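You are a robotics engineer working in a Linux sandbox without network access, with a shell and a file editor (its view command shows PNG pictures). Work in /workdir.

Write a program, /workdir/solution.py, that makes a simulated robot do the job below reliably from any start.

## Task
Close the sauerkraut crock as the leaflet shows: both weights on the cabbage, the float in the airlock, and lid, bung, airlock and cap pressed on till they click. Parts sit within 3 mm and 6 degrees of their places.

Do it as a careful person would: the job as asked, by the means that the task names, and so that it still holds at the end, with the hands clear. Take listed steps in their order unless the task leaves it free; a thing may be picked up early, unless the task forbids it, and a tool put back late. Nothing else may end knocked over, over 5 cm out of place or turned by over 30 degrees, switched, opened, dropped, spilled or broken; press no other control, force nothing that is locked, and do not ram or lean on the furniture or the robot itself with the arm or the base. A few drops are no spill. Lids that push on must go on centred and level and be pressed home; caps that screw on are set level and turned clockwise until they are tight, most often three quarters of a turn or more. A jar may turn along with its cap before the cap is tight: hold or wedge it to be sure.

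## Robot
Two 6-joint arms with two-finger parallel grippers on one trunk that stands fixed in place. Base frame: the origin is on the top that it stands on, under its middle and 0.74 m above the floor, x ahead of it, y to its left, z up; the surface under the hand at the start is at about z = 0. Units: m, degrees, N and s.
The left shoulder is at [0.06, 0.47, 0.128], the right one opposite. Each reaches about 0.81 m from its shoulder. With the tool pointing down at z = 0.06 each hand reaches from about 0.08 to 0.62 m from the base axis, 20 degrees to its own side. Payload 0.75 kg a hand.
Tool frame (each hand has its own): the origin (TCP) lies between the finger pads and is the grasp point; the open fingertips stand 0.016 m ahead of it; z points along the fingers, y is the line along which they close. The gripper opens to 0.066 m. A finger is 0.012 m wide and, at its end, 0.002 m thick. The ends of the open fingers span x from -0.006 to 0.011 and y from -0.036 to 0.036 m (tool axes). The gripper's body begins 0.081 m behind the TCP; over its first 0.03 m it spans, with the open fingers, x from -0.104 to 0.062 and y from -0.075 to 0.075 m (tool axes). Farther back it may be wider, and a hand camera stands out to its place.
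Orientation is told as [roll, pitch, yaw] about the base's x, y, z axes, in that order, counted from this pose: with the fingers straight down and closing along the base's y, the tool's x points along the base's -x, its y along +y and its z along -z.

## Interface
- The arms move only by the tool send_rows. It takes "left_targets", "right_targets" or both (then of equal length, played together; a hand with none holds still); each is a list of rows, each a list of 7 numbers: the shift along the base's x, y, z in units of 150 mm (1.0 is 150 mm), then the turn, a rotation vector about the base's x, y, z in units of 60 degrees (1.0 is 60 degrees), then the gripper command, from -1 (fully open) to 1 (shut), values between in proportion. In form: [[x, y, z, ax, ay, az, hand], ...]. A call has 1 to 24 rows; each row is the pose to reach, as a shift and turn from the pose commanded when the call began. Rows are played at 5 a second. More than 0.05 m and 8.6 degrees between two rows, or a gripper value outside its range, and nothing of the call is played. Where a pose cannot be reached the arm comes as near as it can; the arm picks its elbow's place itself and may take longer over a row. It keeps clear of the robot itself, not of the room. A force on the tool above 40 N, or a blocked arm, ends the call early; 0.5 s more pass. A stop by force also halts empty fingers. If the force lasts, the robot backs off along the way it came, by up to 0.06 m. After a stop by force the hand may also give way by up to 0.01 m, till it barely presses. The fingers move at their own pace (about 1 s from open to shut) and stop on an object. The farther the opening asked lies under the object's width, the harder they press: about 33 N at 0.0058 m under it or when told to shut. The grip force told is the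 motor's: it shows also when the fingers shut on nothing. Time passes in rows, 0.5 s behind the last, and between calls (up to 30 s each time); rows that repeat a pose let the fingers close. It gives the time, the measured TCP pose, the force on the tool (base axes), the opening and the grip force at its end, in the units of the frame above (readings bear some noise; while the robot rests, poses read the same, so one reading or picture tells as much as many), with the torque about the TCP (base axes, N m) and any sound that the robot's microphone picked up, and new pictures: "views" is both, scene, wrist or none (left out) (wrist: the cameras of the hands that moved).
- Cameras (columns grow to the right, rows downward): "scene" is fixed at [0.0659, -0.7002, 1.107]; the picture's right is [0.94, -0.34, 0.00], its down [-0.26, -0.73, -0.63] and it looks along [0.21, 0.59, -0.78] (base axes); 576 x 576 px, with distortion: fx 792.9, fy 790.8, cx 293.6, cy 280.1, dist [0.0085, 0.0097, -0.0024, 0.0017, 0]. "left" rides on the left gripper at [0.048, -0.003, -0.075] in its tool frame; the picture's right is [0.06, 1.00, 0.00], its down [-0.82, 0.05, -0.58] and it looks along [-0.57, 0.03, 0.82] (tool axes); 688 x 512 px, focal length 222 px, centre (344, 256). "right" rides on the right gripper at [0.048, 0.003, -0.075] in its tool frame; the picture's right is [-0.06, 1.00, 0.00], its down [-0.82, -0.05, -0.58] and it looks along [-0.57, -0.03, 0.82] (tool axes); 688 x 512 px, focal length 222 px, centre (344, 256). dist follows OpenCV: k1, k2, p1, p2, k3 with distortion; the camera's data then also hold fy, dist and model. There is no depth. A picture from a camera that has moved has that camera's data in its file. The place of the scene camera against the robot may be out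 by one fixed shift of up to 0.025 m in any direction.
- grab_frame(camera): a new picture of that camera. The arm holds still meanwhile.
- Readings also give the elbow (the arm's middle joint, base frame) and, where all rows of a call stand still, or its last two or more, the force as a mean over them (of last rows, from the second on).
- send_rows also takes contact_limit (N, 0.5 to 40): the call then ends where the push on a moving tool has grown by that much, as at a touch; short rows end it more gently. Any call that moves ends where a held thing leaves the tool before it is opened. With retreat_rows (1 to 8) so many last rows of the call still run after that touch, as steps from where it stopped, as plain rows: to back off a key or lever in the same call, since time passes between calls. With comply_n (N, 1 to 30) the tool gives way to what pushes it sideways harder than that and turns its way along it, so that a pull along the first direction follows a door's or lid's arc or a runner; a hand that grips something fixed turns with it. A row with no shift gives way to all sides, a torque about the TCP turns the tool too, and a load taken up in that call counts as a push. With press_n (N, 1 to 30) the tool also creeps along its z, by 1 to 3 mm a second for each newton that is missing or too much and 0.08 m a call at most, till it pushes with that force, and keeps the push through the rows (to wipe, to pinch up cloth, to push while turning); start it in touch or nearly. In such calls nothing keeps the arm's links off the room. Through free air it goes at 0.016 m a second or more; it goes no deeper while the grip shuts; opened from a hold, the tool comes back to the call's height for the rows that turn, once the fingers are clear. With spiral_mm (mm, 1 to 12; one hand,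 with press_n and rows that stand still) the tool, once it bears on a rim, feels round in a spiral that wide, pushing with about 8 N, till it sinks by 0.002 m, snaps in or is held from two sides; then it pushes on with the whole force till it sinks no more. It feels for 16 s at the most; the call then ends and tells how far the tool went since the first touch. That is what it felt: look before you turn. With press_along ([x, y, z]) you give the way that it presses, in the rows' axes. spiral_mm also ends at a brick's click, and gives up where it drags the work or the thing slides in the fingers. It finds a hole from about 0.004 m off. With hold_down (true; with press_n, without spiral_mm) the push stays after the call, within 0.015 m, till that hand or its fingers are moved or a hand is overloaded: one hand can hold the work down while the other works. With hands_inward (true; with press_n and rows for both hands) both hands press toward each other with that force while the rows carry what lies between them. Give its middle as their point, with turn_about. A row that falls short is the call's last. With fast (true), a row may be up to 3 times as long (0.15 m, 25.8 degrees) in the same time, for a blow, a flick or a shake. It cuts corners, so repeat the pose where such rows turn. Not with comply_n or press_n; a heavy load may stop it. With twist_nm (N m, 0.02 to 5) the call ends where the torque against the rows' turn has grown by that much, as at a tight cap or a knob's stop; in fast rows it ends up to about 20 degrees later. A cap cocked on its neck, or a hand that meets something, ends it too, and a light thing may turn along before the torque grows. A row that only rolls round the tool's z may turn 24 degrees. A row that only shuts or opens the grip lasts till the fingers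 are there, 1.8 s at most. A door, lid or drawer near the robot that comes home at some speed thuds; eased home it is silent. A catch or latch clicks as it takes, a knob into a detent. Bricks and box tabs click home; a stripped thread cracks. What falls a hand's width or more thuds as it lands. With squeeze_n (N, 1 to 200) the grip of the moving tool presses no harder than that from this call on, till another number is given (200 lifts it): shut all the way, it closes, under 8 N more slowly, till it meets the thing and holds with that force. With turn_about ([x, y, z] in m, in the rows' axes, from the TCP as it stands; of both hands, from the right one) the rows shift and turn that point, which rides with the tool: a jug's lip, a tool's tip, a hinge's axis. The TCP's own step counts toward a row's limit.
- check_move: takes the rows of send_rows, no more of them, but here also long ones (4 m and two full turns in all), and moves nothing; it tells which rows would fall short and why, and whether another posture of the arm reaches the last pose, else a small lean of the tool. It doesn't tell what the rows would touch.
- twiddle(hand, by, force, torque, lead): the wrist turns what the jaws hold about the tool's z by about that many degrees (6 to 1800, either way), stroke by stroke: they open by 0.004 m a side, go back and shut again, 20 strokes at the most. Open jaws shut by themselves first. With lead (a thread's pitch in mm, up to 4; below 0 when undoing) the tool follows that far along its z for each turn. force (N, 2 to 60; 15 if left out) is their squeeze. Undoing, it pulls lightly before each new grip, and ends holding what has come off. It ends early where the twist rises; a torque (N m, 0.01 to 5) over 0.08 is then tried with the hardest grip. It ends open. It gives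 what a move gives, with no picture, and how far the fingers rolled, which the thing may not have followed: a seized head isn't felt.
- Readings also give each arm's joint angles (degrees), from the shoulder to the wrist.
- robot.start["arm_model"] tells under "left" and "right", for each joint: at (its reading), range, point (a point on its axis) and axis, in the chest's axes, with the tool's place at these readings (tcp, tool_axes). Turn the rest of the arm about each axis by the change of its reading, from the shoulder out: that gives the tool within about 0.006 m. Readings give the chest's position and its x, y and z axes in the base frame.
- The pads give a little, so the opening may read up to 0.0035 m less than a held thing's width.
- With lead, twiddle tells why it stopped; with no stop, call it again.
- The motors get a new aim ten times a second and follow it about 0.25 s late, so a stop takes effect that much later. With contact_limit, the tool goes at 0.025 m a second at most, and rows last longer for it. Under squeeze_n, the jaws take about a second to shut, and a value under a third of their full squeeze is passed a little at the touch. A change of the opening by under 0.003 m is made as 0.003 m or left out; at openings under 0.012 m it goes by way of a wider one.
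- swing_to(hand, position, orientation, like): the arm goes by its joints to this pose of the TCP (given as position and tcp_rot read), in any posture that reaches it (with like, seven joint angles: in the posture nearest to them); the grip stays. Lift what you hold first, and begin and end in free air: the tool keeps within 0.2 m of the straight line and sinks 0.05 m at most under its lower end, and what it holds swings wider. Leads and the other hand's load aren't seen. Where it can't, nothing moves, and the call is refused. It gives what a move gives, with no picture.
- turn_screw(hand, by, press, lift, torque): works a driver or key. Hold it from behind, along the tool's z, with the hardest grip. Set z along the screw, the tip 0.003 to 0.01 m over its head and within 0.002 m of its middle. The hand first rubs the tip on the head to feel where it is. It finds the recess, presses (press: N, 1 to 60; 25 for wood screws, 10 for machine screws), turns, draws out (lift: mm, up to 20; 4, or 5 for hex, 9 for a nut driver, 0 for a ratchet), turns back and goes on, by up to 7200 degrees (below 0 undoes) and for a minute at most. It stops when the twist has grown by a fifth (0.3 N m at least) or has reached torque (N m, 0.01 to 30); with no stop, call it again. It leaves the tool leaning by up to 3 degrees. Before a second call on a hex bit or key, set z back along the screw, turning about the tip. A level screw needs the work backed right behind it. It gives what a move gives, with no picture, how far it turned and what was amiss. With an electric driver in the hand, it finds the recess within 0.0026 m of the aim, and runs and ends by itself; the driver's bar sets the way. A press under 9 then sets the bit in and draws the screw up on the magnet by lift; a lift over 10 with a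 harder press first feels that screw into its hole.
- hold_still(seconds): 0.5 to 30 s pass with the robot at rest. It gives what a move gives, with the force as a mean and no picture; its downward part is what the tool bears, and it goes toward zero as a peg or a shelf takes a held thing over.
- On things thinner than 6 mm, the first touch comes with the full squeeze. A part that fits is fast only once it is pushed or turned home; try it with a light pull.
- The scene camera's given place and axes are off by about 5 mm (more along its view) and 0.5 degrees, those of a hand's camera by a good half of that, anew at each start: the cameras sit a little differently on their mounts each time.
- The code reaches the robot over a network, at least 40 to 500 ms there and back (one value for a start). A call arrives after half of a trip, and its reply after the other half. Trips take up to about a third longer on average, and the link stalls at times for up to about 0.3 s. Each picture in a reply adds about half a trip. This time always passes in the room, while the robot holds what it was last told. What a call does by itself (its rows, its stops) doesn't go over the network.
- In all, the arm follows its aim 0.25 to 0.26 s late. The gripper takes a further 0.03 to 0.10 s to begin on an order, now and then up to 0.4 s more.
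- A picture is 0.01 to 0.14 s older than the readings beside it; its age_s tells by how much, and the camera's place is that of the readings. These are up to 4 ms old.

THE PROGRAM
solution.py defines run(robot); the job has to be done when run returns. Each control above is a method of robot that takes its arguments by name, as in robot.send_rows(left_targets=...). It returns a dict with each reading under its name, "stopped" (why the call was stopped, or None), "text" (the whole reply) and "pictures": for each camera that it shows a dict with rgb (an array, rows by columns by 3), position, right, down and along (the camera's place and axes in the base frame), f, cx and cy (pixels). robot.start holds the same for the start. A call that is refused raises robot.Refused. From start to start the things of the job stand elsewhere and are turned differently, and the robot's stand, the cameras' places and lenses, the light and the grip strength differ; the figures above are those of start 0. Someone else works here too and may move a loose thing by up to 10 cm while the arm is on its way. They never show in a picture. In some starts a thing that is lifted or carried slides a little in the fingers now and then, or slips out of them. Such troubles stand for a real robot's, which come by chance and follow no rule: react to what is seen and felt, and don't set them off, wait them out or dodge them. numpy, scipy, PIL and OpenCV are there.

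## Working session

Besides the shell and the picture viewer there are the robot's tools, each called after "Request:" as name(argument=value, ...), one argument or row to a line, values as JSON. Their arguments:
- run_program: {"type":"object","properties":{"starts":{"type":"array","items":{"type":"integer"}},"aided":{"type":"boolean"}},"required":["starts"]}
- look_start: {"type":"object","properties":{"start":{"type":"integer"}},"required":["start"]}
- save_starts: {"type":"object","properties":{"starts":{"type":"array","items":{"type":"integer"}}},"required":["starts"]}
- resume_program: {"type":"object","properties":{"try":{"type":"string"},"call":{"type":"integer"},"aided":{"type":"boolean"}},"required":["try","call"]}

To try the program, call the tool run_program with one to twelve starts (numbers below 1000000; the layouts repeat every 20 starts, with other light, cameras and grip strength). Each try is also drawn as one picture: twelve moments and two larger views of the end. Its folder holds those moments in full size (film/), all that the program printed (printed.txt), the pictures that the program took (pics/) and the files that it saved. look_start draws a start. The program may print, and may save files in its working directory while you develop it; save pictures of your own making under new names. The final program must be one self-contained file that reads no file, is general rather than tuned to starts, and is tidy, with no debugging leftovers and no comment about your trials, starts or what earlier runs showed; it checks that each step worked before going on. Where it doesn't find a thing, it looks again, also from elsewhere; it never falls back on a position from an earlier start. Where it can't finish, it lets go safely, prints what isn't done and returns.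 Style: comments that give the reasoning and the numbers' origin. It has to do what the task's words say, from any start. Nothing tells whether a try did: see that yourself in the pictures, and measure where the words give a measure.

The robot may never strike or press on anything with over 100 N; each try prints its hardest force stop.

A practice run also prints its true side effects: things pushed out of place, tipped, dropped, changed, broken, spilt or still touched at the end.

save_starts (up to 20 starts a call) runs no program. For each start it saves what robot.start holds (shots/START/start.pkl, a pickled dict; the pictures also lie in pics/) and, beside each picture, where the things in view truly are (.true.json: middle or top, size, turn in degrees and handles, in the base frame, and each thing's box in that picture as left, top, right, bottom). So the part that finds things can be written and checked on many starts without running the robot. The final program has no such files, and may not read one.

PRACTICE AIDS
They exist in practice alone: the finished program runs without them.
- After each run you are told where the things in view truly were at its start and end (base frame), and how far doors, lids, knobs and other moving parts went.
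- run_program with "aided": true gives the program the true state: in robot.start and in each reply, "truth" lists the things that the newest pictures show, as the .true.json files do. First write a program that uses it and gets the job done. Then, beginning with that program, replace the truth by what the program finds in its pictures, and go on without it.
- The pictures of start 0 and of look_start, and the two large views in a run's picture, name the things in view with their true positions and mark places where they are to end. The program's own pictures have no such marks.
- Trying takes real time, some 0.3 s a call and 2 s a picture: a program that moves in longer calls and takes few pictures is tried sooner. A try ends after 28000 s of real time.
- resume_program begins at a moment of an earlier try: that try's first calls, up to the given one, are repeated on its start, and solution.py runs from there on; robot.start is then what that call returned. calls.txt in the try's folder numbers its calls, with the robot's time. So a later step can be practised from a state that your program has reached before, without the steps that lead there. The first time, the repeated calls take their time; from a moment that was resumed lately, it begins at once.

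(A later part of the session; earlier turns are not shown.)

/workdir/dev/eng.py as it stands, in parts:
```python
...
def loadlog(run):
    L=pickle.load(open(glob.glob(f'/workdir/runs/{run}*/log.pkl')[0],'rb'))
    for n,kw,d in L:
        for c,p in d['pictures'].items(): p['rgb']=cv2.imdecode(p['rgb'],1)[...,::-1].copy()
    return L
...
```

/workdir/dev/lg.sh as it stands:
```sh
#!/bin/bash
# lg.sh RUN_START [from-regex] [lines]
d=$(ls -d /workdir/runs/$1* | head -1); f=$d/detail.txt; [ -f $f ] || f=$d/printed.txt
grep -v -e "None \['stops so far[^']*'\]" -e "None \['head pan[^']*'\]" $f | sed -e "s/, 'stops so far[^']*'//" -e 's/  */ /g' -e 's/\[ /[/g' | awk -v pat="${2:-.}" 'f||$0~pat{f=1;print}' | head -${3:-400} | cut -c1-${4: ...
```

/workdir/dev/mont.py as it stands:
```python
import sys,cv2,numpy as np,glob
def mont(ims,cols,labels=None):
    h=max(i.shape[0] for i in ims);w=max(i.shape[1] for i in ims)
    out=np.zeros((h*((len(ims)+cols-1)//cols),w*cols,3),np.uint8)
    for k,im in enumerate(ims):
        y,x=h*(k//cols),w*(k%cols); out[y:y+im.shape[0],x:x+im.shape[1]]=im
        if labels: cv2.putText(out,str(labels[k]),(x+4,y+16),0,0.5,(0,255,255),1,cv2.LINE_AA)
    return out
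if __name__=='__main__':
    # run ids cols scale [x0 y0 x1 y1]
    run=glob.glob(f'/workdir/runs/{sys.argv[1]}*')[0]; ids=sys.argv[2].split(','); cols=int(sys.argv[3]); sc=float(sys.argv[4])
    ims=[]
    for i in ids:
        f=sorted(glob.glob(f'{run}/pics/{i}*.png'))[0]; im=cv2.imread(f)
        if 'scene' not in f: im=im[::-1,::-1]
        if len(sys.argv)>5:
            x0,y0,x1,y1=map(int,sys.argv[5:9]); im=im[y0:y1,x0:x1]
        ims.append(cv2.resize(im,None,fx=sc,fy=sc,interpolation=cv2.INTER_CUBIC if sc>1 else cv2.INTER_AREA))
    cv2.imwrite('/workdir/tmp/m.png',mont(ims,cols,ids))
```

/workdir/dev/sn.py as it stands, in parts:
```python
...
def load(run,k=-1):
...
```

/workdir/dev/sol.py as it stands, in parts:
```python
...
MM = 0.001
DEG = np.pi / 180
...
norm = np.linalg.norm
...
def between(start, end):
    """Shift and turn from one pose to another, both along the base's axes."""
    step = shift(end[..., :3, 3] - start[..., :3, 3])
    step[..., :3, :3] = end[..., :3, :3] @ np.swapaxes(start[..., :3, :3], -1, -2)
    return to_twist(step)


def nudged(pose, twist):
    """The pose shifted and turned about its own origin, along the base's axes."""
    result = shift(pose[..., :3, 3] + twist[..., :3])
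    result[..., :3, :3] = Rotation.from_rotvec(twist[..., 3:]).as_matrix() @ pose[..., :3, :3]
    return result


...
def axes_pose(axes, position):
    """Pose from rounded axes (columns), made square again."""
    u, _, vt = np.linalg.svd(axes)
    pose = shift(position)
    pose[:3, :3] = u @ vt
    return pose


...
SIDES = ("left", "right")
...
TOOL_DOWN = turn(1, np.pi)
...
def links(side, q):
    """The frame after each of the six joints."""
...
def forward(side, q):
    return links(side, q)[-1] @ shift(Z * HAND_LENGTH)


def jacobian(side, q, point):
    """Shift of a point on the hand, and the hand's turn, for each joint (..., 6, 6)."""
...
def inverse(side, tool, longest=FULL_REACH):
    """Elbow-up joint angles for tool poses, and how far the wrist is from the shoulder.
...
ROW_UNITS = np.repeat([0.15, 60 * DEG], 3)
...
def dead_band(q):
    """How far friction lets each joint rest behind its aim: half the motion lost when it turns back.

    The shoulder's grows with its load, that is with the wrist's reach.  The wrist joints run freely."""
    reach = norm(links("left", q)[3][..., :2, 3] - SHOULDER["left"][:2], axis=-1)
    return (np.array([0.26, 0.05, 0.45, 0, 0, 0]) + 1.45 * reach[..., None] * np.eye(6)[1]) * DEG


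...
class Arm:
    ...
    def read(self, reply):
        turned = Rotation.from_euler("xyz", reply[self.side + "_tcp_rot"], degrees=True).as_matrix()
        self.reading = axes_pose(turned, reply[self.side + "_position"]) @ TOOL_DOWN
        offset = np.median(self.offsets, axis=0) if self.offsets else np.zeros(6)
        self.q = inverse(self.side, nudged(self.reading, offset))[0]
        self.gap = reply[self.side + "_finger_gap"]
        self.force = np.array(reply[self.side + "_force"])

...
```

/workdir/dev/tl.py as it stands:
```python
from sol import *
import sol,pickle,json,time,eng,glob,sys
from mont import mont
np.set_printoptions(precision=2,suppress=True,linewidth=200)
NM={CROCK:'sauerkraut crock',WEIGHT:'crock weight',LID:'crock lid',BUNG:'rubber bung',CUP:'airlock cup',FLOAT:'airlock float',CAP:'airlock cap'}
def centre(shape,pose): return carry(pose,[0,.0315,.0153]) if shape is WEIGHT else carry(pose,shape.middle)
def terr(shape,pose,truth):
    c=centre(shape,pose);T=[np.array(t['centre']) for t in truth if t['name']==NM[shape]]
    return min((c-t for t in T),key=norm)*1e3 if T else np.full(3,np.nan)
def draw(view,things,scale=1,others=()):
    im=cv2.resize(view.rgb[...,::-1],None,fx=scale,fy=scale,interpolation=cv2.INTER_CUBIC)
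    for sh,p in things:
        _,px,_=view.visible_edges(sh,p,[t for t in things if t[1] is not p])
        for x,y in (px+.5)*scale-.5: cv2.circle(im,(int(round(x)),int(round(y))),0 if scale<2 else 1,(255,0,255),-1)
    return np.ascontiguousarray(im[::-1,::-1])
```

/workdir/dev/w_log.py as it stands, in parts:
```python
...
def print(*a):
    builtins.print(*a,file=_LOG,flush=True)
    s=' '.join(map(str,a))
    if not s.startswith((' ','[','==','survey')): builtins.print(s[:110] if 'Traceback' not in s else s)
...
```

Request:
run_program(
  starts=[248,209,210,211,212,233,214,255,216,237,278,259],
  aided=true,
)

```text
start 248: the program ran to its end; ended at 738 s after 386 calls; force stops 0; side effects: kraut cap is still touched; picture: runs/024_start248/film.png
truly, at the start (base frame, m): sauerkraut crock middle [0.384, 0.288, 0.068], turned 9.0 degrees; crock weight middle [0.404, 0.476, 0.016], turned -137.0 degrees; crock weight middle [0.422, 0.037, 0.016], turned 179.0 degrees; airlock float middle [0.186, 0.329, 0.018], turned 172.0 degrees; crock lid middle [0.271, -0.227, 0.018], turned 114.0 degrees; rubber bung middle [0.31, 0.11, 0.013], turned 156.0 degrees; airlock cup middle [0.649, -0.094, 0.019], turned -128.0 degrees; airlock cap middle [0.482, -0.25, 0.008], turned -82.0 degrees; leaflet middle [0.661, 0.323, 0.133], turned -92.0 degrees
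truly, at the end (base frame, m): sauerkraut crock middle [0.384, 0.288, 0.068], turned 9.0 degrees; airlock float middle [0.382, 0.288, 0.207], turned -39.0 degrees; crock lid middle [0.384, 0.288, 0.145], turned 159.0 degrees; rubber bung middle [0.384, 0.288, 0.162], turned 177.0 degrees; airlock cup middle [0.384, 0.288, 0.192], turned 141.0 degrees; airlock cap middle [0.479, -0.259, 0.4], turned -82.0 degrees; leaflet middle [0.661, 0.323, 0.133], turned -92.0 degrees; mason jar middle [0.7, -0.29, 0.063], turned -99.0 degrees; mason jar middle [0.712, -0.4, 0.063], turned -88.0 degrees
Setback: the crock isn't where it was
aside airlock
aside cap
Setback: there is no place to lay the cap down
aside cap
Setback: there is no place to lay the cap down
aside cap
Setback: there is no place to lay the cap down
aside cap
Setback: there is no place to lay the cap down
aside cap
Setback: there is no place to lay the cap down
aside cap
Setback: there is no place to lay the cap down
aside cap
Setback: there is no place to lay the cap down
aside cap
Setback: there is no place to lay the cap down
aside cap
Setback: there is no place to lay the cap down
aside cap
Setback: there is no place to lay the cap down
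Not done: cap.
Not done: getting both hands empty and clear.
END cpu 56 t 738.0 calls 387

start 209: the program ran to its end; ended at 623 s after 346 calls; force stops 0; side effects: none; picture: runs/024_start209/film.png
truly, at the start (base frame, m): sauerkraut crock middle [0.342, 0.058, 0.068], turned -137.0 degrees; crock weight middle [0.422, 0.485, 0.016], turned 19.0 degrees; crock weight middle [0.433, 0.272, 0.016], turned 138.0 degrees; airlock float middle [0.243, 0.302, 0.018], turned 48.0 degrees; crock lid middle [0.205, -0.252, 0.018], turned -166.0 degrees; rubber bung middle [0.3, 0.303, 0.013], turned 153.0 degrees; airlock cup middle [0.544, -0.005, 0.019], turned 177.0 degrees; airlock cap middle [0.478, -0.235, 0.008], turned -173.0 degrees
truly, at the end (base frame, m): sauerkraut crock middle [0.342, 0.058, 0.068], turned -137.0 degrees; airlock float middle [0.342, 0.059, 0.207], turned -177.0 degrees; crock lid middle [0.341, 0.057, 0.145], turned 43.0 degrees; rubber bung middle [0.341, 0.057, 0.162], turned 134.0 degrees; airlock cup middle [0.341, 0.057, 0.192], turned 105.0 degrees; airlock cap middle [0.341, 0.057, 0.226], turned 106.0 degrees; canning jar middle [0.7, -0.52, 0.083], turned -77.0 degrees
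aside airlock
The crock is closed.
END cpu 44 t 623.0 calls 347

start 210: the program ran to its end; ended at 736 s after 381 calls; force stops 1, the hardest at 41 N; side effects: none; picture: runs/024_start210/film.png
truly, at the start (base frame, m): sauerkraut crock middle [0.266, 0.075, 0.068], turned 145.0 degrees; crock weight middle [0.175, 0.305, 0.016], turned -144.0 degrees; crock weight middle [0.398, 0.267, 0.016], turned 142.0 degrees; airlock float middle [0.459, 0.384, 0.018], turned -153.0 degrees; crock lid middle [0.223, -0.205, 0.018], turned -164.0 degrees; rubber bung middle [0.395, 0.412, 0.013], turned 153.0 degrees; airlock cup middle [0.504, 0.038, 0.019], turned 60.0 degrees; airlock cap middle [0.474, -0.21, 0.008], turned 110.0 degrees; leaflet middle [0.615, 0.376, 0.133], turned -91.0 degrees
truly, at the end (base frame, m): sauerkraut crock middle [0.266, 0.074, 0.068], turned 145.0 degrees; airlock float middle [0.265, 0.075, 0.207], turned 147.0 degrees; crock lid middle [0.266, 0.074, 0.145], turned -154.0 degrees; rubber bung middle [0.266, 0.074, 0.162], turned 174.0 degrees; airlock cup middle [0.266, 0.074, 0.192], turned -110.0 degrees; airlock cap middle [0.266, 0.074, 0.226], turned 150.0 degrees; leaflet middle [0.615, 0.376, 0.133], turned -91.0 degrees; canning jar middle [0.65, -0.52, 0.083], turned -77.0 degrees; mason jar middle [0.662, -0.4, 0.063], turned -88.0 degrees; mason jar middle [0.65, -0.29, 0.063], turned -99.0 degrees
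Setback: the bung isn't where it was
The crock is closed.
END cpu 45 t 735.6 calls 382

start 211: the program ran to its end; ended at 378 s after 203 calls; force stops 0; side effects: none; picture: runs/024_start211/film.png
truly, at the start (base frame, m): sauerkraut crock middle [0.31, -0.018, 0.068], turned -110.0 degrees; crock weight middle [0.267, 0.32, 0.016], turned -46.0 degrees; crock weight middle [0.397, 0.183, 0.016], turned 85.0 degrees; airlock float middle [0.546, 0.096, 0.018], turned 75.0 degrees; crock lid middle [0.286, -0.238, 0.018], turned -178.0 degrees; rubber bung middle [0.402, 0.483, 0.013], turned 152.0 degrees; airlock cup middle [0.681, -0.159, 0.019], turned 68.0 degrees; airlock cap middle [0.424, -0.185, 0.008], turned 15.0 degrees; leaflet middle [0.684, 0.322, 0.133], turned -89.0 degrees
truly, at the end (base frame, m): sauerkraut crock middle [0.31, -0.018, 0.068], turned -110.0 degrees; airlock float middle [0.546, 0.096, 0.018], turned 75.0 degrees; crock lid middle [0.31, -0.018, 0.145], turned -167.0 degrees; rubber bung middle [0.31, -0.018, 0.162], turned 83.0 degrees; airlock cup middle [0.681, -0.159, 0.019], turned 68.0 degrees; airlock cap middle [0.424, -0.185, 0.008], turned 15.0 degrees; leaflet middle [0.684, 0.322, 0.133], turned -89.0 degrees; canning jar middle [0.7, -0.52, 0.083], turned -77.0 degrees
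Setback: neither hand can take the airlock to its place
Setback: neither hand can take the airlock to its place
Setback: neither hand can take the airlock to its place
Setback: neither hand can take the airlock to its place
Setback: neither hand can take the airlock to its place
Setback: neither hand can take the airlock to its place
Not done: airlock, float, cap.
END cpu 59 t 378.1 calls 204

start 212: the program ran to its end; ended at 617 s after 321 calls; force stops 0; side effects: none; picture: runs/024_start212/film.png
truly, at the start (base frame, m): sauerkraut crock middle [0.292, -0.023, 0.068], turned -146.0 degrees; crock weight middle [0.33, 0.489, 0.016], turned 134.0 degrees; crock weight middle [0.334, 0.156, 0.016], turned 1.0 degrees; airlock float middle [0.277, 0.24, 0.018], turned 54.0 degrees; crock lid middle [0.359, -0.287, 0.018], turned -162.0 degrees; rubber bung middle [0.168, 0.226, 0.013], turned -88.0 degrees; airlock cup middle [0.604, -0.077, 0.019], turned 32.0 degrees; airlock cap middle [0.54, -0.238, 0.008], turned -66.0 degrees; leaflet middle [0.602, 0.244, 0.133], turned -100.0 degrees; mason jar middle [0.65, -0.29, 0.063], turned -99.0 degrees
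truly, at the end (base frame, m): sauerkraut crock middle [0.292, -0.023, 0.068], turned -146.0 degrees; airlock float middle [0.292, -0.023, 0.207], turned -117.0 degrees; crock lid middle [0.292, -0.023, 0.145], turned -141.0 degrees; rubber bung middle [0.292, -0.023, 0.162], turned 123.0 degrees; airlock cup middle [0.292, -0.023, 0.192], turned -110.0 degrees; airlock cap middle [0.292, -0.023, 0.226], turned -27.0 degrees; canning jar middle [0.65, -0.52, 0.083], turned -77.0 degrees; leaflet middle [0.602, 0.244, 0.133], turned -100.0 degrees; mason jar middle [0.662, -0.4, 0.063], turned -88.0 degrees; mason jar middle [0.65, -0.29, 0.063], turned -99.0 degrees
The crock is closed.
END cpu 40 t 617.0 calls 322

start 233: the program ran to its end; ended at 581 s after 321 calls; force stops 0; side effects: none; picture: runs/024_start233/film.png
truly, at the start (base frame, m): sauerkraut crock middle [0.22, -0.06, 0.068], turned -90.0 degrees; crock weight middle [0.081, 0.132, 0.016], turned -70.0 degrees; crock weight middle [0.258, 0.114, 0.016], turned -30.0 degrees; airlock float middle [0.065, 0.306, 0.018], turned -50.0 degrees; crock lid middle [0.298, -0.463, 0.018], turned -44.0 degrees; rubber bung middle [0.211, 0.254, 0.013], turned 100.0 degrees; airlock cup middle [0.095, -0.118, 0.019], turned 83.0 degrees; airlock cap middle [0.372, -0.035, 0.008], turned -136.0 degrees; mason jar middle [0.55, -0.39, 0.063], turned -99.0 degrees; leaflet middle [0.531, 0.193, 0.133], turned -88.0 degrees; mason jar middle [0.562, -0.5, 0.063], turned -88.0 degrees; canning jar middle [0.55, -0.62, 0.083], turned -77.0 degrees
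truly, at the end (base frame, m): sauerkraut crock middle [0.22, -0.06, 0.068], turned -90.0 degrees; airlock float middle [0.221, -0.059, 0.207], turned 173.0 degrees; crock lid middle [0.22, -0.06, 0.145], turned 16.0 degrees; rubber bung middle [0.22, -0.06, 0.162], turned -39.0 degrees; airlock cup middle [0.22, -0.06, 0.192], turned -100.0 degrees; airlock cap middle [0.22, -0.06, 0.226], turned -107.0 degrees; mason jar middle [0.55, -0.39, 0.063], turned -99.0 degrees; mason jar middle [0.562, -0.5, 0.063], turned -88.0 degrees; canning jar middle [0.55, -0.62, 0.083], turned -77.0 degrees; leaflet middle [0.531, 0.193, 0.133], turned -88.0 degrees
Setback: the bung isn't where it was
The crock is closed.
END cpu 41 t 581.4 calls 322

start 214: the program ran to its end; ended at 522 s after 310 calls; force stops 0; side effects: none; picture: runs/024_start214/film.png
truly, at the start (base frame, m): sauerkraut crock middle [0.182, -0.097, 0.068], turned -19.0 degrees; crock weight middle [0.366, -0.053, 0.016], turned 20.0 degrees; crock weight middle [0.396, 0.081, 0.016], turned -100.0 degrees; airlock float middle [0.093, 0.229, 0.018], turned 139.0 degrees; crock lid middle [0.293, -0.337, 0.018], turned 53.0 degrees; rubber bung middle [0.243, 0.126, 0.013], turned 48.0 degrees; airlock cup middle [0.517, -0.256, 0.019], turned -90.0 degrees; airlock cap middle [0.512, -0.126, 0.008], turned -64.0 degrees; mason jar middle [0.6, -0.39, 0.063], turned -99.0 degrees; mason jar middle [0.612, -0.5, 0.063], turned -88.0 degrees; canning jar middle [0.6, -0.62, 0.083], turned -77.0 degrees; leaflet middle [0.57, 0.139, 0.133], turned -89.0 degrees
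truly, at the end (base frame, m): sauerkraut crock middle [0.182, -0.097, 0.068], turned -19.0 degrees; airlock float middle [0.182, -0.096, 0.207], turned -13.0 degrees; crock lid middle [0.182, -0.097, 0.145], turned 91.0 degrees; rubber bung middle [0.182, -0.097, 0.162], turned 48.0 degrees; airlock cup middle [0.182, -0.097, 0.192], turned -100.0 degrees; airlock cap middle [0.182, -0.097, 0.226], turned -23.0 degrees; mason jar middle [0.6, -0.39, 0.063], turned -99.0 degrees; mason jar middle [0.612, -0.5, 0.063], turned -88.0 degrees; canning jar middle [0.6, -0.62, 0.083], turned -77.0 degrees; leaflet middle [0.57, 0.139, 0.133], turned -89.0 degrees
The crock is closed.
END cpu 38 t 521.9 calls 311

start 255: the program ran to its end; ended at 762 s after 376 calls; force stops 0; side effects: none; picture: runs/024_start255/film.png
truly, at the start (base frame, m): sauerkraut crock middle [0.32, 0.044, 0.068], turned -84.0 degrees; crock weight middle [0.321, 0.39, 0.016], turned -3.0 degrees; crock weight middle [0.372, 0.215, 0.016], turned -60.0 degrees; airlock float middle [0.496, 0.128, 0.018], turned -54.0 degrees; crock lid middle [0.192, -0.219, 0.018], turned 115.0 degrees; rubber bung middle [0.466, 0.34, 0.013], turned -65.0 degrees; airlock cup middle [0.182, 0.065, 0.019], turned -112.0 degrees; airlock cap middle [0.498, -0.186, 0.008], turned 134.0 degrees; leaflet middle [0.633, 0.208, 0.133], turned -88.0 degrees; mason jar middle [0.65, -0.29, 0.063], turned -99.0 degrees
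truly, at the end (base frame, m): sauerkraut crock middle [0.32, 0.043, 0.068], turned -85.0 degrees; airlock float middle [0.32, 0.042, 0.207], turned -67.0 degrees; crock lid middle [0.32, 0.043, 0.145], turned -13.0 degrees; rubber bung middle [0.32, 0.043, 0.162], turned -94.0 degrees; airlock cup middle [0.32, 0.043, 0.192], turned 141.0 degrees; airlock cap middle [0.32, 0.043, 0.226], turned 164.0 degrees; canning jar middle [0.65, -0.52, 0.083], turned -77.0 degrees; mason jar middle [0.662, -0.4, 0.063], turned -88.0 degrees; mason jar middle [0.65, -0.29, 0.063], turned -99.0 degrees
Setback: the left arm was stopped: stopped in row 14 (left hand): the held thing left the tool; the commanded 
Setback: the lid isn't where it was
aside airlock
The crock is closed.
END cpu 52 t 761.6 calls 377

start 216: the program ran to its end; ended at 603 s after 348 calls; force stops 0; side effects: none; picture: runs/024_start216/film.png
truly, at the start (base frame, m): sauerkraut crock middle [0.308, -0.076, 0.068], turned 48.0 degrees; crock weight middle [0.326, 0.115, 0.016], turned 81.0 degrees; crock weight middle [0.284, 0.344, 0.016], turned 135.0 degrees; airlock float middle [0.219, 0.12, 0.018], turned 76.0 degrees; crock lid middle [0.182, -0.307, 0.018], turned -76.0 degrees; rubber bung middle [0.489, 0.121, 0.013], turned -71.0 degrees; airlock cup middle [0.586, -0.195, 0.019], turned -137.0 degrees; airlock cap middle [0.421, -0.282, 0.008], turned -17.0 degrees; leaflet middle [0.677, 0.177, 0.133], turned -89.0 degrees
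truly, at the end (base frame, m): sauerkraut crock middle [0.308, -0.076, 0.068], turned 48.0 degrees; crock lid middle [0.308, -0.076, 0.145], turned -166.0 degrees; rubber bung middle [0.308, -0.076, 0.162], turned -86.0 degrees; airlock cup middle [0.308, -0.076, 0.192], turned -130.0 degrees; airlock cap middle [0.308, -0.076, 0.226], turned -8.0 degrees
Setback: the bung isn't where it was
aside airlock
The crock is closed.
END cpu 49 t 603.4 calls 349

start 237: the program ran to its end; ended at 220 s after 99 calls; force stops 0; side effects: none; picture: runs/024_start237/film.png
truly, at the start (base frame, m): sauerkraut crock middle [0.478, -0.013, 0.068], turned -19.0 degrees; crock weight middle [0.178, 0.296, 0.016], turned -121.0 degrees; crock weight middle [0.225, 0.461, 0.016], turned 108.0 degrees; airlock float middle [0.277, 0.185, 0.018], turned 140.0 degrees; crock lid middle [0.207, -0.224, 0.018], turned -100.0 degrees; rubber bung middle [0.325, 0.363, 0.013], turned 177.0 degrees; airlock cup middle [0.245, -0.034, 0.019], turned 130.0 degrees; airlock cap middle [0.456, -0.19, 0.008], turned -120.0 degrees; leaflet middle [0.527, 0.406, 0.133], turned -85.0 degrees; mason jar middle [0.6, -0.29, 0.063], turned -99.0 degrees
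truly, at the end (base frame, m): sauerkraut crock middle [0.494, -0.031, 0.068], turned -2.0 degrees; crock weight middle [0.468, -0.046, 0.114], turned 122.0 degrees; crock weight middle [0.225, 0.461, 0.016], turned 108.0 degrees; airlock float middle [0.277, 0.185, 0.018], turned 140.0 degrees; crock lid middle [0.207, -0.224, 0.018], turned -100.0 degrees; rubber bung middle [0.325, 0.363, 0.013], turned 177.0 degrees; airlock cup middle [0.245, -0.034, 0.019], turned 130.0 degrees; airlock cap middle [0.456, -0.19, 0.008], turned -120.0 degrees; leaflet middle [0.527, 0.406, 0.133], turned -85.0 degrees; canning jar middle [0.6, -0.52, 0.083], turned -77.0 degrees; mason jar middle [0.612, -0.4, 0.063], turned -88.0 degrees; mason jar middle [0.6, -0.29, 0.063], turned -99.0 degrees
Setback: the crock isn't where it was
Setback: neither hand can take the weight to its place
Setback: neither hand can take the weight to its place
Setback: neither hand can take the weight to its place
Setback: neither hand can take the weight to its place
Setback: neither hand can take the weight to its place
Setback: neither hand can take the weight to its place
Not done: weight, weight, lid, bung, airlock, float, cap.
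END cpu 28 t 219.5 calls 100

start 278: the program ran to its end; ended at 615 s after 378 calls; force stops 0; side effects: none; picture: runs/024_start278/film.png
truly, at the start (base frame, m): sauerkraut crock middle [0.414, 0.117, 0.068], turned -14.0 degrees; crock weight middle [0.188, 0.153, 0.016], turned 126.0 degrees; crock weight middle [0.375, 0.315, 0.016], turned 37.0 degrees; airlock float middle [0.511, 0.379, 0.018], turned -77.0 degrees; crock lid middle [0.362, -0.13, 0.018], turned 159.0 degrees; rubber bung middle [0.398, 0.465, 0.013], turned -126.0 degrees; airlock cup middle [0.588, 0.031, 0.019], turned 69.0 degrees; airlock cap middle [0.555, -0.124, 0.008], turned 139.0 degrees; mason jar middle [0.7, -0.24, 0.063], turned -99.0 degrees; leaflet middle [0.68, 0.353, 0.133], turned -85.0 degrees
truly, at the end (base frame, m): sauerkraut crock middle [0.414, 0.117, 0.068], turned -14.0 degrees; airlock float middle [0.412, 0.118, 0.207], turned -106.0 degrees; crock lid middle [0.414, 0.117, 0.145], turned 171.0 degrees; rubber bung middle [0.414, 0.117, 0.162], turned 150.0 degrees; airlock cup middle [0.414, 0.117, 0.192], turned 141.0 degrees; airlock cap middle [0.414, 0.117, 0.226], turned 104.0 degrees; leaflet middle [0.68, 0.353, 0.133], turned -85.0 degrees; canning jar middle [0.7, -0.47, 0.083], turned -77.0 degrees
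Setback: the weight doesn't go all the way in
aside airlock
The crock is closed.
END cpu 46 t 614.5 calls 379

start 259: the program ran to its end; ended at 661 s after 381 calls; force stops 1, the hardest at 40 N; side effects: none; picture: runs/024_start259/film.png
truly, at the start (base frame, m): sauerkraut crock middle [0.359, -0.086, 0.068], turned 178.0 degrees; crock weight middle [0.307, 0.186, 0.016], turned 15.0 degrees; crock weight middle [0.318, 0.377, 0.016], turned 97.0 degrees; airlock float middle [0.475, 0.044, 0.018], turned 157.0 degrees; crock lid middle [0.332, -0.366, 0.018], turned 175.0 degrees; rubber bung middle [0.512, 0.288, 0.013], turned 81.0 degrees; airlock cup middle [0.613, -0.219, 0.019], turned 136.0 degrees; airlock cap middle [0.546, -0.35, 0.008], turned -137.0 degrees; leaflet middle [0.684, 0.18, 0.133], turned -91.0 degrees
truly, at the end (base frame, m): sauerkraut crock middle [0.359, -0.085, 0.068], turned 178.0 degrees; airlock float middle [0.359, -0.085, 0.207], turned -161.0 degrees; crock lid middle [0.359, -0.085, 0.145], turned -144.0 degrees; rubber bung middle [0.359, -0.085, 0.162], turned 152.0 degrees; airlock cup middle [0.359, -0.085, 0.192], turned -109.0 degrees; airlock cap middle [0.359, -0.085, 0.226], turned -108.0 degrees
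push bung
aside airlock
The crock is closed.
END cpu 46 t 661.0 calls 382
```

```bash
cd /workdir/dev; ./lg.sh 024_start237 "" 60 260
```

```text
survey cpu 17 82.4
 crock [484. -11. 69.] 11 err[5.7 2.4 0.6] tilt 0.2/0
 lid [212. -223. 19.] 12 err[5.4 1.2 0.6] tilt 0.2/0
 weight [177. 301. 7.] 8 err[3.8 2.7 -0.8] tilt 0.2/0
 weight [234. 466. 7.] 7 err[4. 3. -1.] tilt 0.3/0
 cap [462. -188. 7.] 9 err[6.4 2.3 -0.6] tilt 0.2/0
 bung [330. 366. 13.] 11 err[4.9 3.1 -0.2] tilt 0.1/0
 float [281. 187. 17.] 11 err[4.5 2.3 -0.6] tilt 0.3/0
 airlock [251. -33. 18.] 10 err[5.6 1.4 -0.7] tilt 90.1/90
 left dq [-0.28, 0.17, -0.18, 1.5, -0.96, -0.89] sd [0.16, 0.08, 0.12, 0.03, 0.09, 0.4] mount [0.3 0.9 -1.1]mm [0.3 -0.1 -0. ]deg base [-0. 0.4 0.7] 1.0
 right dq [0.25, -0.35, 0.18, -0.06, -2.01, 3.4] sd [0.16, 0.07, 0.11, 0.03, 0.09, 0.4] mount [-0.7 0.7 -0.3]mm [-0.2 0.2 0. ]deg base [-0.1 -0.7 1.2] 1.0
== take weight left 2.8 lean 30 at [177. 301. 7.] to [484. -11. 99.]
[36] t108 look l gap 36.0 | weight err[4.2 2.5 -0.8] tilt 0.2/0 sup 0.97
[38] t110 look l gap 36.0 | weight err[4.3 2.4 -0.9] tilt 0.1/0 sup 0.89
 lower 0.7 from [-0.6 0.9 29.9] via [0.2 -0.1 20.8] [-0.3 0.4 12.3] [0.1 -0.6 4.5] [-0.1 0.1 1.5] [0.1 0.4 0.7] ang [0. 0.1 -0.2] F[0.7 -2.1 6.6]
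[47] t120 look l gap 13.5 | held weight err[3.9 1.3 -0.4] tilt 0.7/1 sup 0.79 slid [-0.1 0. -0. ]mm [-0. 0. -0.]deg
== insert weight at 99.1 q [-49. 40. 53. -8. 60. 14.] lean 30
[50] t130 look l gap 13.7 | crock err[-10.1 20.1 0.5] tilt 0.2/0 sup None | held weight err[5.5 2.1 -0.1] tilt 14.1/15 sup 0.89 slid [4.1 0.3 0.4]mm [0.4 -10.3 -2.4]deg
Setback: the crock isn't where it was
 glide miss [-13.9 14.9 -13.4]mm [0.4 0.5 -0.4]deg F[2. -0.3 -4.9]
 found [53..58] crock level [499. -30. 68.] err[5.4 1.5 0.3] tilt 0.3/0
 relocate crock [15.8 -18.4 0.1]mm [0.1 -0.1 0. ]deg
[59] t149 look l gap 13.5 | held weight err[5.1 2.6 -0.9] tilt 37.0/38 sup 0.88 slid [0.1 0. -0.1]mm [0. 0.1 0.2]deg
== insert weight at 105.1 q [-49. 33. 68. -10. 41. 14.] lean 40
[63] t162 look l gap 13.5 | crock err[6. 2. -0.2] tilt 0.0/0 sup 0.88 | held weight err[6.3 1.7 -0.3] tilt 2.8/4 sup 0.84 slid [0.1 -0.1 0.1]mm [-0.1 0.1 0.2]deg
 lower 0.3 from [-1.3 2.3 6.7] via [-0.1 -0.7 7.9] [-1.3 0.3 -1.9] [-0.4 0.9 -0. ] [-0.4 0.8 0.3] ang [1.6 -0.4 0.5] F[3.7 -6.6 -2.1]
[68] t168 look l gap 13.5 | crock err[6. 1.9 -0.1] tilt 0.0/0 sup 0.93 | held weight err[6.1 2.3 -0.8] tilt 1.7/3 sup 0.80 slid [0. -0. 0.1]mm [-0.1 0. 0.1]deg
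 lower -0.3 from [-0.3 0.8 19.2] via [0.1 -0.3 14.6] [-0. -0.2 9.9] [-1. 0.7 1.8] [0.4 0.3 -0.3] ang [0.1 -0.1 0. ] F[10.4 -11.4 -0.2]
 lower -0.0 from [2.1 1.3 17.6] via [1.5 0.9 13.9] [-0.2 1.1 7.3] [-0.2 -0.3 3.1] [-0.3 0.3 -0. ] ang [-0.6 0.3 0.1] F[7.6 -10.9 -0.8]
[80] t184 look l gap 66.1 | weight err[5.1 3.1 -0.3] tilt 0.1/0 sup 0.88
 sits weight False [-0. 3.2 0.1]mm [-0.2 -0. 122.1]deg
Setback: neither hand can take the weight to its place
 sits weight False [-0. 3.2 0.1]mm [-0.2 -0. 122.1]deg
Setback: neither hand can take the weight to its place
 glide miss [-10.4 13.6 -16.1]mm [0.4 0.2 0. ]deg F[8.3 -10. 3.5]
 sits weight False [-0. 3.2 0.1]mm [-0.2 -0. 122.1]deg
Setback: neither hand can take the weight to its place
 glide miss [-11. 13.3 -14.1]mm [0.4 0.5 0.3]deg F[-1.2 0.5 -3.8]
 sits weight False [-0. 3.2 0.1]mm [-0.2 -0. 122.1]deg
Setback: neither hand can take the weight to its place
 glide miss [-11.8 14.6 -11.3]mm [-0.2 -0.1 0.1]deg F[5.3 -6.6 3. ]
 sits weight False [-0. 3.2 0.1]mm [-0.2 -0. 122.1]deg
Setback: neither hand can take the weight to its place
 glide miss [-12. 14. -15.6]mm [0. -0.2 -0.1]deg F[4.6 -3.8 0.1]
 sits weight False [-0. 3.2 0.1]mm [-0.2 -0. 122.1]deg
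Setback: neither hand can take the weight to its place
 glide miss [-12.1 14.5 -17.1]mm [0.2 0.1 0.1]deg F[1.4 -2.2 0.1]
Not done: weight, weight, lid, bung, airlock, float, cap.
END cpu 28 t 219.5 calls 100
```

```bash
cd /workdir/dev; ./lg.sh 024_start248 "" 400 240 | grep -v -e "^ press" | awk 'NR<=14 || /==|Setback|found|relocate|held cap|crock.*None/' | head -70
```

```text
survey cpu 16 86.0
 crock [380. 291. 67.] 12 err[-4.2 2.7 -0.5] tilt 0.4/0
 lid [271. -225. 19.] 12 err[-0.3 1.7 1.4] tilt 0.3/0
 weight [420. 46. 7.] 10 err[-2. 3.9 -0.9] tilt 0.1/0
 weight [395. 483. 7.] 4 err[-5. 3.1 -0.9] tilt 0.3/0
 cap [482. -247. 7.] 9 err[-0. 3.1 -0.8] tilt 0.1/0
 bung [308. 112. 13.] 12 err[-2.5 2.4 0.2] tilt 0.0/0
 float [181. 330. 18.] 5 err[-4.9 1.4 -0.2] tilt 0.1/0
 airlock [649. -89. 18.] 7 err[-0.4 4.8 -1. ] tilt 90.1/90
 left dq [0.73, 0.01, 0.31, -0.81, 0.49, -0.42] sd [0.15, 0.07, 0.12, 0.02, 0.1, 0.4] mount [0.6 0.5 -0.3]mm [0.1 -0.2 -0. ]deg base [-0.2 1.6 1.2] 1.0
 right dq [0.16, -0.03, -0.19, 0.96, -0.4, 0.83] sd [0.15, 0.07, 0.11, 0.03, 0.09, 0.4] mount [-0.3 0.6 -0.7]mm [-0.3 0.1 0. ]deg base [-0.5 -0.8 1.1] 1.0
== take weight left 0.7 lean 0 at [395. 483. 7.] to [380. 291. 98.]
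[36] t110 look l gap 36.0 | weight err[-4.7 3.2 -1. ] tilt 0.3/0 sup 1.0
[38] t112 look l gap 36.0 | weight err[-4.6 3.2 -1.2] tilt 0.3/0 sup 1.0
== insert weight at 98.0 q [-27. 7. 100. 1. 71. -126.] lean 1
== take weight left 1.2 lean 10 at [420. 46. 7.] to [380. 291. 98.]
== insert weight at 98.1 q [-29. -3. 112. -7. 64. 55.] lean 10
== take lid left 4.1 lean 50 at [271. -225. 20.] to [381. 291. 127.]
== insert lid at 127.3 q [-11. 21. 86. -37. 105. 131.] lean 50
[121] t243 look l gap 45.5 | crock err[-3.6 2.6 -0.2] tilt 0.4/0 sup None | held lid err[-0.1 4.3 -0.1] tilt 4.2/4 sup 0.93 slid [-0. 0. -0.]mm [0. 0. 0.]deg
Setback: the crock isn't where it was
 found [124..168] crock level [380. 290. 68.] err[-3.9 2.4 -0.4] tilt 0.2/0
 relocate crock [0. 0. -0.1]mm [0.1 -0.2 -0. ]deg
 relocate weight [0.2 -0. -0.2]mm [0. 0. 0.]deg
 relocate weight [0.1 0.1 -0.1]mm [0. 0. 0.]deg
== insert lid at 127.0 q [-30. -22. 137. -2. 16. 4.] lean 48
== take bung left 2.1 lean 15 at [308. 112. 13.] to [381. 290. 149.]
== insert bung at 148.9 q [-29. -7. 108. -2. 64. 13.] lean 15
== take airlock right 8.9 lean 45 at [649. -89. 17.] to [288. -50. 18.]
== aside airlock
== take airlock left 3.7 lean 38 at [250. -53. 19.] to [381. 291. 153.]
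== insert airlock at 153.2 q [-30. -27. 134. -2. 19. 3.] lean 54
== take float left 3.3 lean 15 at [182. 330. 18.] to [381. 291. 206.]
== insert float at 208.2 q [-30. -8. 96. 0. 76. 1.] lean 16
== take cap right 10.8 lean 30 at [483. -247. 7.] to [180. 90. 0.]
[363] t706 look r gap 42.6 | held cap err[2.1 3.8 0. ] tilt 0.3/0 sup 0.83 slid [0.1 -0.2 0.1]mm [-0. 0. -0.]deg
== aside cap
Setback: there is no place to lay the cap down
[366] t709 look r gap 42.6 | held cap err[2. 3.8 0.4] tilt 0.4/0 sup 0.79 slid [-0. -0. 0.1]mm [-0. 0.1 0. ]deg
== aside cap
Setback: there is no place to lay the cap down
[369] t713 look r gap 42.6 | held cap err[1.6 4.6 0.9] tilt 0.4/0 sup 0.83 slid [-0.1 -0. 0.1]mm [-0. 0. -0.]deg
== aside cap
Setback: there is no place to lay the cap down
[372] t717 look r gap 42.6 | held cap err[1.5 4.1 0.8] tilt 0.6/0 sup 0.82 slid [-0.1 -0. 0.3]mm [0. -0.1 0. ]deg
== aside cap
Setback: there is no place to lay the cap down
[375] t721 look r gap 42.6 | held cap err[1.7 4.9 0.4] tilt 0.6/0 sup 0.83 slid [-0.1 -0. 0. ]mm [0. -0.1 -0. ]deg
== aside cap
Setback: there is no place to lay the cap down
[378] t724 look r gap 42.6 | held cap err[2. 5. 0.8] tilt 1.1/1 sup 0.82 slid [0. 0.1 -0.3]mm [-0. 0.1 0. ]deg
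== aside cap
Setback: there is no place to lay the cap down
== aside cap
Setback: there is no place to lay the cap down
== aside cap
Setback: there is no place to lay the cap down
== aside cap
Setback: there is no place to lay the cap down
== aside cap
Setback: there is no place to lay the cap down
```

```bash
cd /workdir/dev; cat > r1.py <<'E'
from sn import *
run=sys.argv[1];L=eng.loadlog(run)
for i in range(int(sys.argv[2]),int(sys.argv[3])+1):
    n,kw,d=L[i]
    if n!='send_rows': print(i,n);continue
    s='left' if 'left_targets' in kw else 'right';r=np.array(kw[s+'_targets'])
    print(i,s,len(r),'t',d['time_s'],'pos',np.round(np.array(d[s+'_position'])*1e3),'rot',d[s+'_tcp_rot'],'F',d[s+'_force'],'gap',d[s+'_finger_gap'],d['stopped'])
    if len(sys.argv)>4: print(np.round(r[::2,:3]*150).T,np.round(r[::2,3:6]*60).T,sep='\n')
E
python3 r1.py 024_start237 46 50 v; ls ../runs/024_start237/film | head -20; python3 ov.py 024_start237 47,50 2 1.2
```

```text
46 left 9 t 120.5 pos [172. 302.  83.] rot [1.4, -30.0, 59.2] F [0.1, 0.7, -5.4] gap 0.0135 None
[[ 0.  1.  1.  1.  0.]
 [-1. -8. -7. -7. -7.]
 [ 2. 15. 37. 54. 56.]]
[[-0. -2. -2. -2. -2.]
 [-0. -1. -0. -0. -0.]
 [-0. -0. -1. -1. -1.]]
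47 grab_frame
48 left 24 t 126.2 pos [331.  50. 185.] rot [-4.5, -7.2, -19.3] F [-5.6, 9.0, -4.1] gap 0.0135 None
[[  -0.    1.    1.   -0.    6.   16.   30.   47.   68.   92.  118.  146.]
 [  -0.   -2.   -3.   -0.  -17.  -46.  -78. -112. -147. -180. -210. -237.]
 [   2.   15.   40.   75.   85.   88.   92.   95.   98.  101.  103.  105.]]
[[  0.   0.   0.  -0.  -0.  -2.  -4.  -6.  -9. -11. -12. -13.]
 [  0.  -0.  -0.   0.   4.   8.  13.  17.  19.  21.  21.  19.]
 [  0.  -0.  -0.  -0.  -4. -12. -20. -30. -40. -52. -63. -74.]]
49 left 16 t 130.0 pos [456. -14. 183.] rot [-2.4, -25.4, -59.5] F [-8.8, 10.2, -5.7] gap 0.0137 None
[[ 14.  41.  65.  86. 103. 115. 122. 122.]
 [-11. -29. -43. -53. -60. -64. -66. -66.]
 [  1.   2.   3.   4.   4.   5.   5.   5.]]
[[ -2.  -4.  -6.  -8.  -9.  -9. -10. -10.]
 [ -1.  -4.  -7. -11. -14. -16. -17. -17.]
 [ -5. -14. -22. -29. -34. -37. -39. -39.]]
50 grab_frame
00_0s.png
01_18s.png
02_38s.png
03_50s.png
04_69s.png
05_80s.png
06_111s.png
07_126s.png
08_155s.png
09_173s.png
10_205s.png
11_220s.png
```

View /workdir/tmp/m.png

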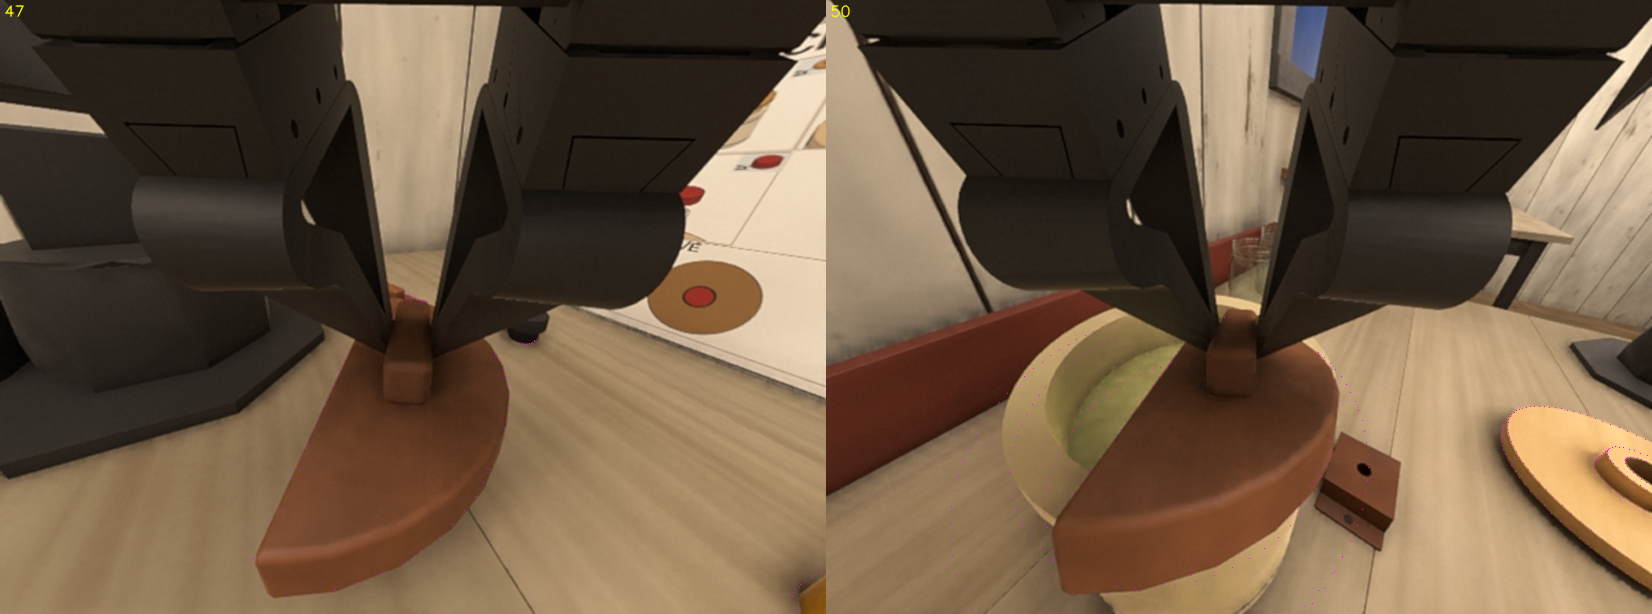

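```bash
cd /workdir/dev; cat > r2.py <<'E'
from tl import *
import os
def data(run):
    L=pickle.load(open(run+'/log.pkl','rb'));out=[];st={}
    def rd(d,s): return axes_pose(Rotation.from_euler("xyz",d[s+"_tcp_rot"],degrees=True).as_matrix(),d[s+"_position"])@TOOL_DOWN
    for s in SIDES: st[s]=dict(cmd=rd(L[0][2],s),lead=np.zeros(6),ok=False)
    for i,(n,kw,d) in enumerate(L):
        if n!='send_rows': continue
        s='left' if 'left_targets' in kw else 'right';r=np.array(kw[s+'_targets']);S=st[s];q0=inverse(s,S['cmd'])[0]
        poses=nudged(S['cmd'],r[:,:6]*ROW_UNITS);qs=inverse(s,poses)[0]
        for q,b in zip(qs,dead_band(qs)): S['lead']=np.clip(S['lead']+q-q0,-b,b);q0=q
        S['cmd']=poses[-1]
        if d['stopped'] or 'out of reach' in d['text']: S['cmd']=rd(d,s);S['lead']*=0;continue
        q=inverse(s,rd(d,s))[0];gap=d[s+'_finger_gap'];load=0 if r[-1,6]<1 else 1 if gap<.016 else 2 if gap>.044 else 0
        if norm(r[-1,:3])*.15>.04 and len(r)<24: out.append(dict(run=run,i=i,s=s,q=q,lag=qs[-1]-q,lead=S['lead'].copy(),load=load,dz=(rd(d,s)-poses[-1])[2,3]))
    return out
D=[x for r in sorted(glob.glob('/workdir/runs/024*')+glob.glob('/workdir/runs/019*')) for x in data(r)];pickle.dump(D,open('/workdir/tmp/sag.pkl','wb'));print(len(D))
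E
python3 r2.py; cat > r3.py <<'E'
from tl import *
D=pickle.load(open('/workdir/tmp/sag.pkl','rb'));q=np.array([d['q'] for d in D]);lag=np.array([d['lag'] for d in D])/DEG;lead=np.array([d['lead'] for d in D])/DEG;load=np.array([d['load'] for d in D])
F=links('left',q);tcp=forward('left',q)[:,:3,3];wrist=F[3][:,:3,3];elb=F[2][:,:3,3];hand=(tcp+wrist)/2
J=lambda p:jacobian('left',q,p)[:,2,:]
key=[(d['run'],d['s']) for d in D];K=sorted(set(key));G=np.array([[k==kk for kk in K] for k in key],float)
for j in range(6):
    cols={'lead':lead[:,j],'hand':J(hand)[:,j],'w':J(tcp)[:,j]*(load==1),'lid':J(tcp)[:,j]*(load==2)}
    if j==1: cols['elb']=J(elb)[:,j]
    if j in(1,2): cols['wrist']=J(wrist)[:,j]
    A=np.c_[np.array(list(cols.values())).T,G];w=np.ones(len(A))
    for _ in range(5): x=np.linalg.lstsq(A*w[:,None],lag[:,j]*w,rcond=None)[0];r=lag[:,j]-A@x;w=1/np.sqrt(1+(r/.3)**2)
    print(j,dict(zip(cols,np.round(x,2).tolist())),'const',x[len(cols):].mean().round(2),x[len(cols):].std().round(2),'res',np.round([1.48*np.median(abs(r)),np.percentile(abs(r),99)],2),'before',np.round(1.48*np.median(abs(lag[:,j]-lead[:,j])),2))
E
python3 r3.py
```

```text
869
0 {'lead': 0.14, 'hand': 0.0, 'w': -0.0, 'lid': 0.0} const 0.03 0.52 res [0.37 1.64] before 0.81
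1 {'lead': 0.9, 'hand': -7.34, 'w': 0.14, 'lid': -0.01, 'elb': -30.7, 'wrist': 38.47} const 8.26 0.26 res [0.51 2.07] before 1.13
2 {'lead': 1.27, 'hand': 10.79, 'w': 1.59, 'lid': 1.49, 'wrist': -30.24} const -4.9 0.52 res [0.77 3.09] before 1.11
3 {'lead': 0.0, 'hand': -26.18, 'w': 0.46, 'lid': 13.45} const -0.07 1.04 res [0.47 3.64] before 1.65
4 {'lead': -0.0, 'hand': -9.48, 'w': -1.05, 'lid': -0.75} const -1.23 0.69 res [0.86 3.93] before 1.67
5 {'lead': -0.0, 'hand': 0.0, 'w': -0.0, 'lid': -0.0} const 0.08 0.69 res [0.55 3.46] before 1.01
```

```bash
cd /workdir/dev; python3 - <<'E'
s=open('r2.py').read()
s=s.replace("ok=False)","seg=0)").replace("S['lead']*=0;continue","S['lead']*=0;S['seg']+=1;continue").replace("dz=(rd(d,s)-poses[-1])[2,3]","seg=S['seg'],e=between(rd(d,s),poses[-1]),R=rd(d,s)[:3,:3]")
open('r2.py','w').write(s)
E
python3 r2.py; cat > r3.py <<'E'
from tl import *
D=pickle.load(open('/workdir/tmp/sag.pkl','rb'));q=np.array([d['q'] for d in D]);lead=np.array([d['lead'] for d in D]);load=np.array([d['load'] for d in D]);e=np.array([d['e'] for d in D]);R=np.array([d['R'] for d in D])
F=links('left',q);tcp=forward('left',q)[:,:3,3];wrist=F[3][:,:3,3];elb=F[2][:,:3,3];hand=(tcp+wrist)/2
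Jt=jacobian('left',q,tcp);J=lambda p:jacobian('left',q,p)[:,2,:]
key=[(d['run'],d['s'],d['seg']) for d in D];K=sorted(set(key));N=len(D)
cols={}
def add(n,j,v): cols[f'{j}{n}']=Jt[:,:,j]*v[:,None]*DEG
for j in range(3): add('lead',j,lead[:,j]/DEG)
for j in(1,2,3,4):
    add('hand',j,J(hand)[:,j] if j>2 else J(hand)[:,j]-J(wrist)[:,j]);add('w',j,J(tcp)[:,j]*(load==1));add('lid',j,J(tcp)[:,j]*(load==2))
    if j<3: add('wrist',j,J(wrist)[:,j])
    if j!=3: add('c',j,np.ones(N))
add('elb',1,J(elb)[:,1])
for drop in [[],['1elb','1hand','2hand','1c','2c','4c']]:
  C={k:v for k,v in cols.items() if k not in drop}
  G=np.zeros((N,6,6*len(K)))
  for i,k in enumerate(key): a=6*K.index(k);G[i,:3,a:a+3]=np.eye(3);G[i,3:,a+3:a+6]=R[i]
  W=np.r_[[1/(2*MM)]*3,[1/(.5*DEG)]*3];A=(np.concatenate([np.stack(list(C.values()),-1),G],-1)*W[:,None]).reshape(6*N,-1);b=(e*W).ravel();w=np.ones(6*N)
  for _ in range(5): x=np.linalg.lstsq(A*w[:,None],b*w,rcond=None)[0];r=b-A@x;w=1/np.sqrt(1+r**2)
  print(dict(zip(C,np.round(x,2).tolist())));r=r.reshape(N,6)/W/np.repeat([MM,DEG],3);print('res',1.48*np.median(abs(r),0),np.percentile(abs(r),99,0))
  r0=(b-A[:,len(C):]@x[len(C):]-A[:,:3]@x[:3]).reshape(N,6)/W/np.repeat([MM,DEG],3);print('sag mean',r0.mean(0),'sd',r0.std(0),'z range',np.percentile(r0[:,2],[0,5,50,95,100]))
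E
python3 r3.py
```

```text
869
{'0lead': 0.85, '1lead': 0.93, '2lead': 0.84, '1hand': 1.12, '1w': 0.5, '1lid': 0.33, '1wrist': 1.29, '1c': -0.2, '2hand': 0.86, '2w': 0.45, '2lid': 0.76, '2wrist': 0.54, '2c': -0.37, '3hand': 7.6, '3w': 1.92, '3lid': 2.39, '4hand': 2.82, '4w': 2.27, '4lid': 0.24, '4c': -0.07, '1elb': 2.24}
res [0.86 0.76 1.   0.15 0.17 0.28] [ 2.77  2.62 13.01  1.71  1.    0.66]
sag mean [ 0.88 -0.08  9.22 -0.08 -1.    0.  ] sd [1.67 1.76 5.49 1.14 0.42 0.28] z range [-13.86   3.55   8.23  19.65  34.84]
{'0lead': 0.93, '1lead': 0.89, '2lead': 0.88, '1w': 0.62, '1lid': 0.42, '1wrist': 2.74, '2w': 0.42, '2lid': 0.71, '2wrist': 1.6, '3hand': 7.03, '3w': 1.89, '3lid': 2.72, '4hand': 4.41, '4w': 2.1, '4lid': 0.26}
res [0.91 0.82 1.17 0.16 0.19 0.28] [ 2.86  2.74 12.67  1.69  0.99  0.65]
sag mean [ 0.3  -0.05  9.77 -0.08 -1.01  0.  ] sd [1.69 1.65 5.39 1.13 0.41 0.28] z range [-13.74   4.22   8.75  19.87  35.75]
```

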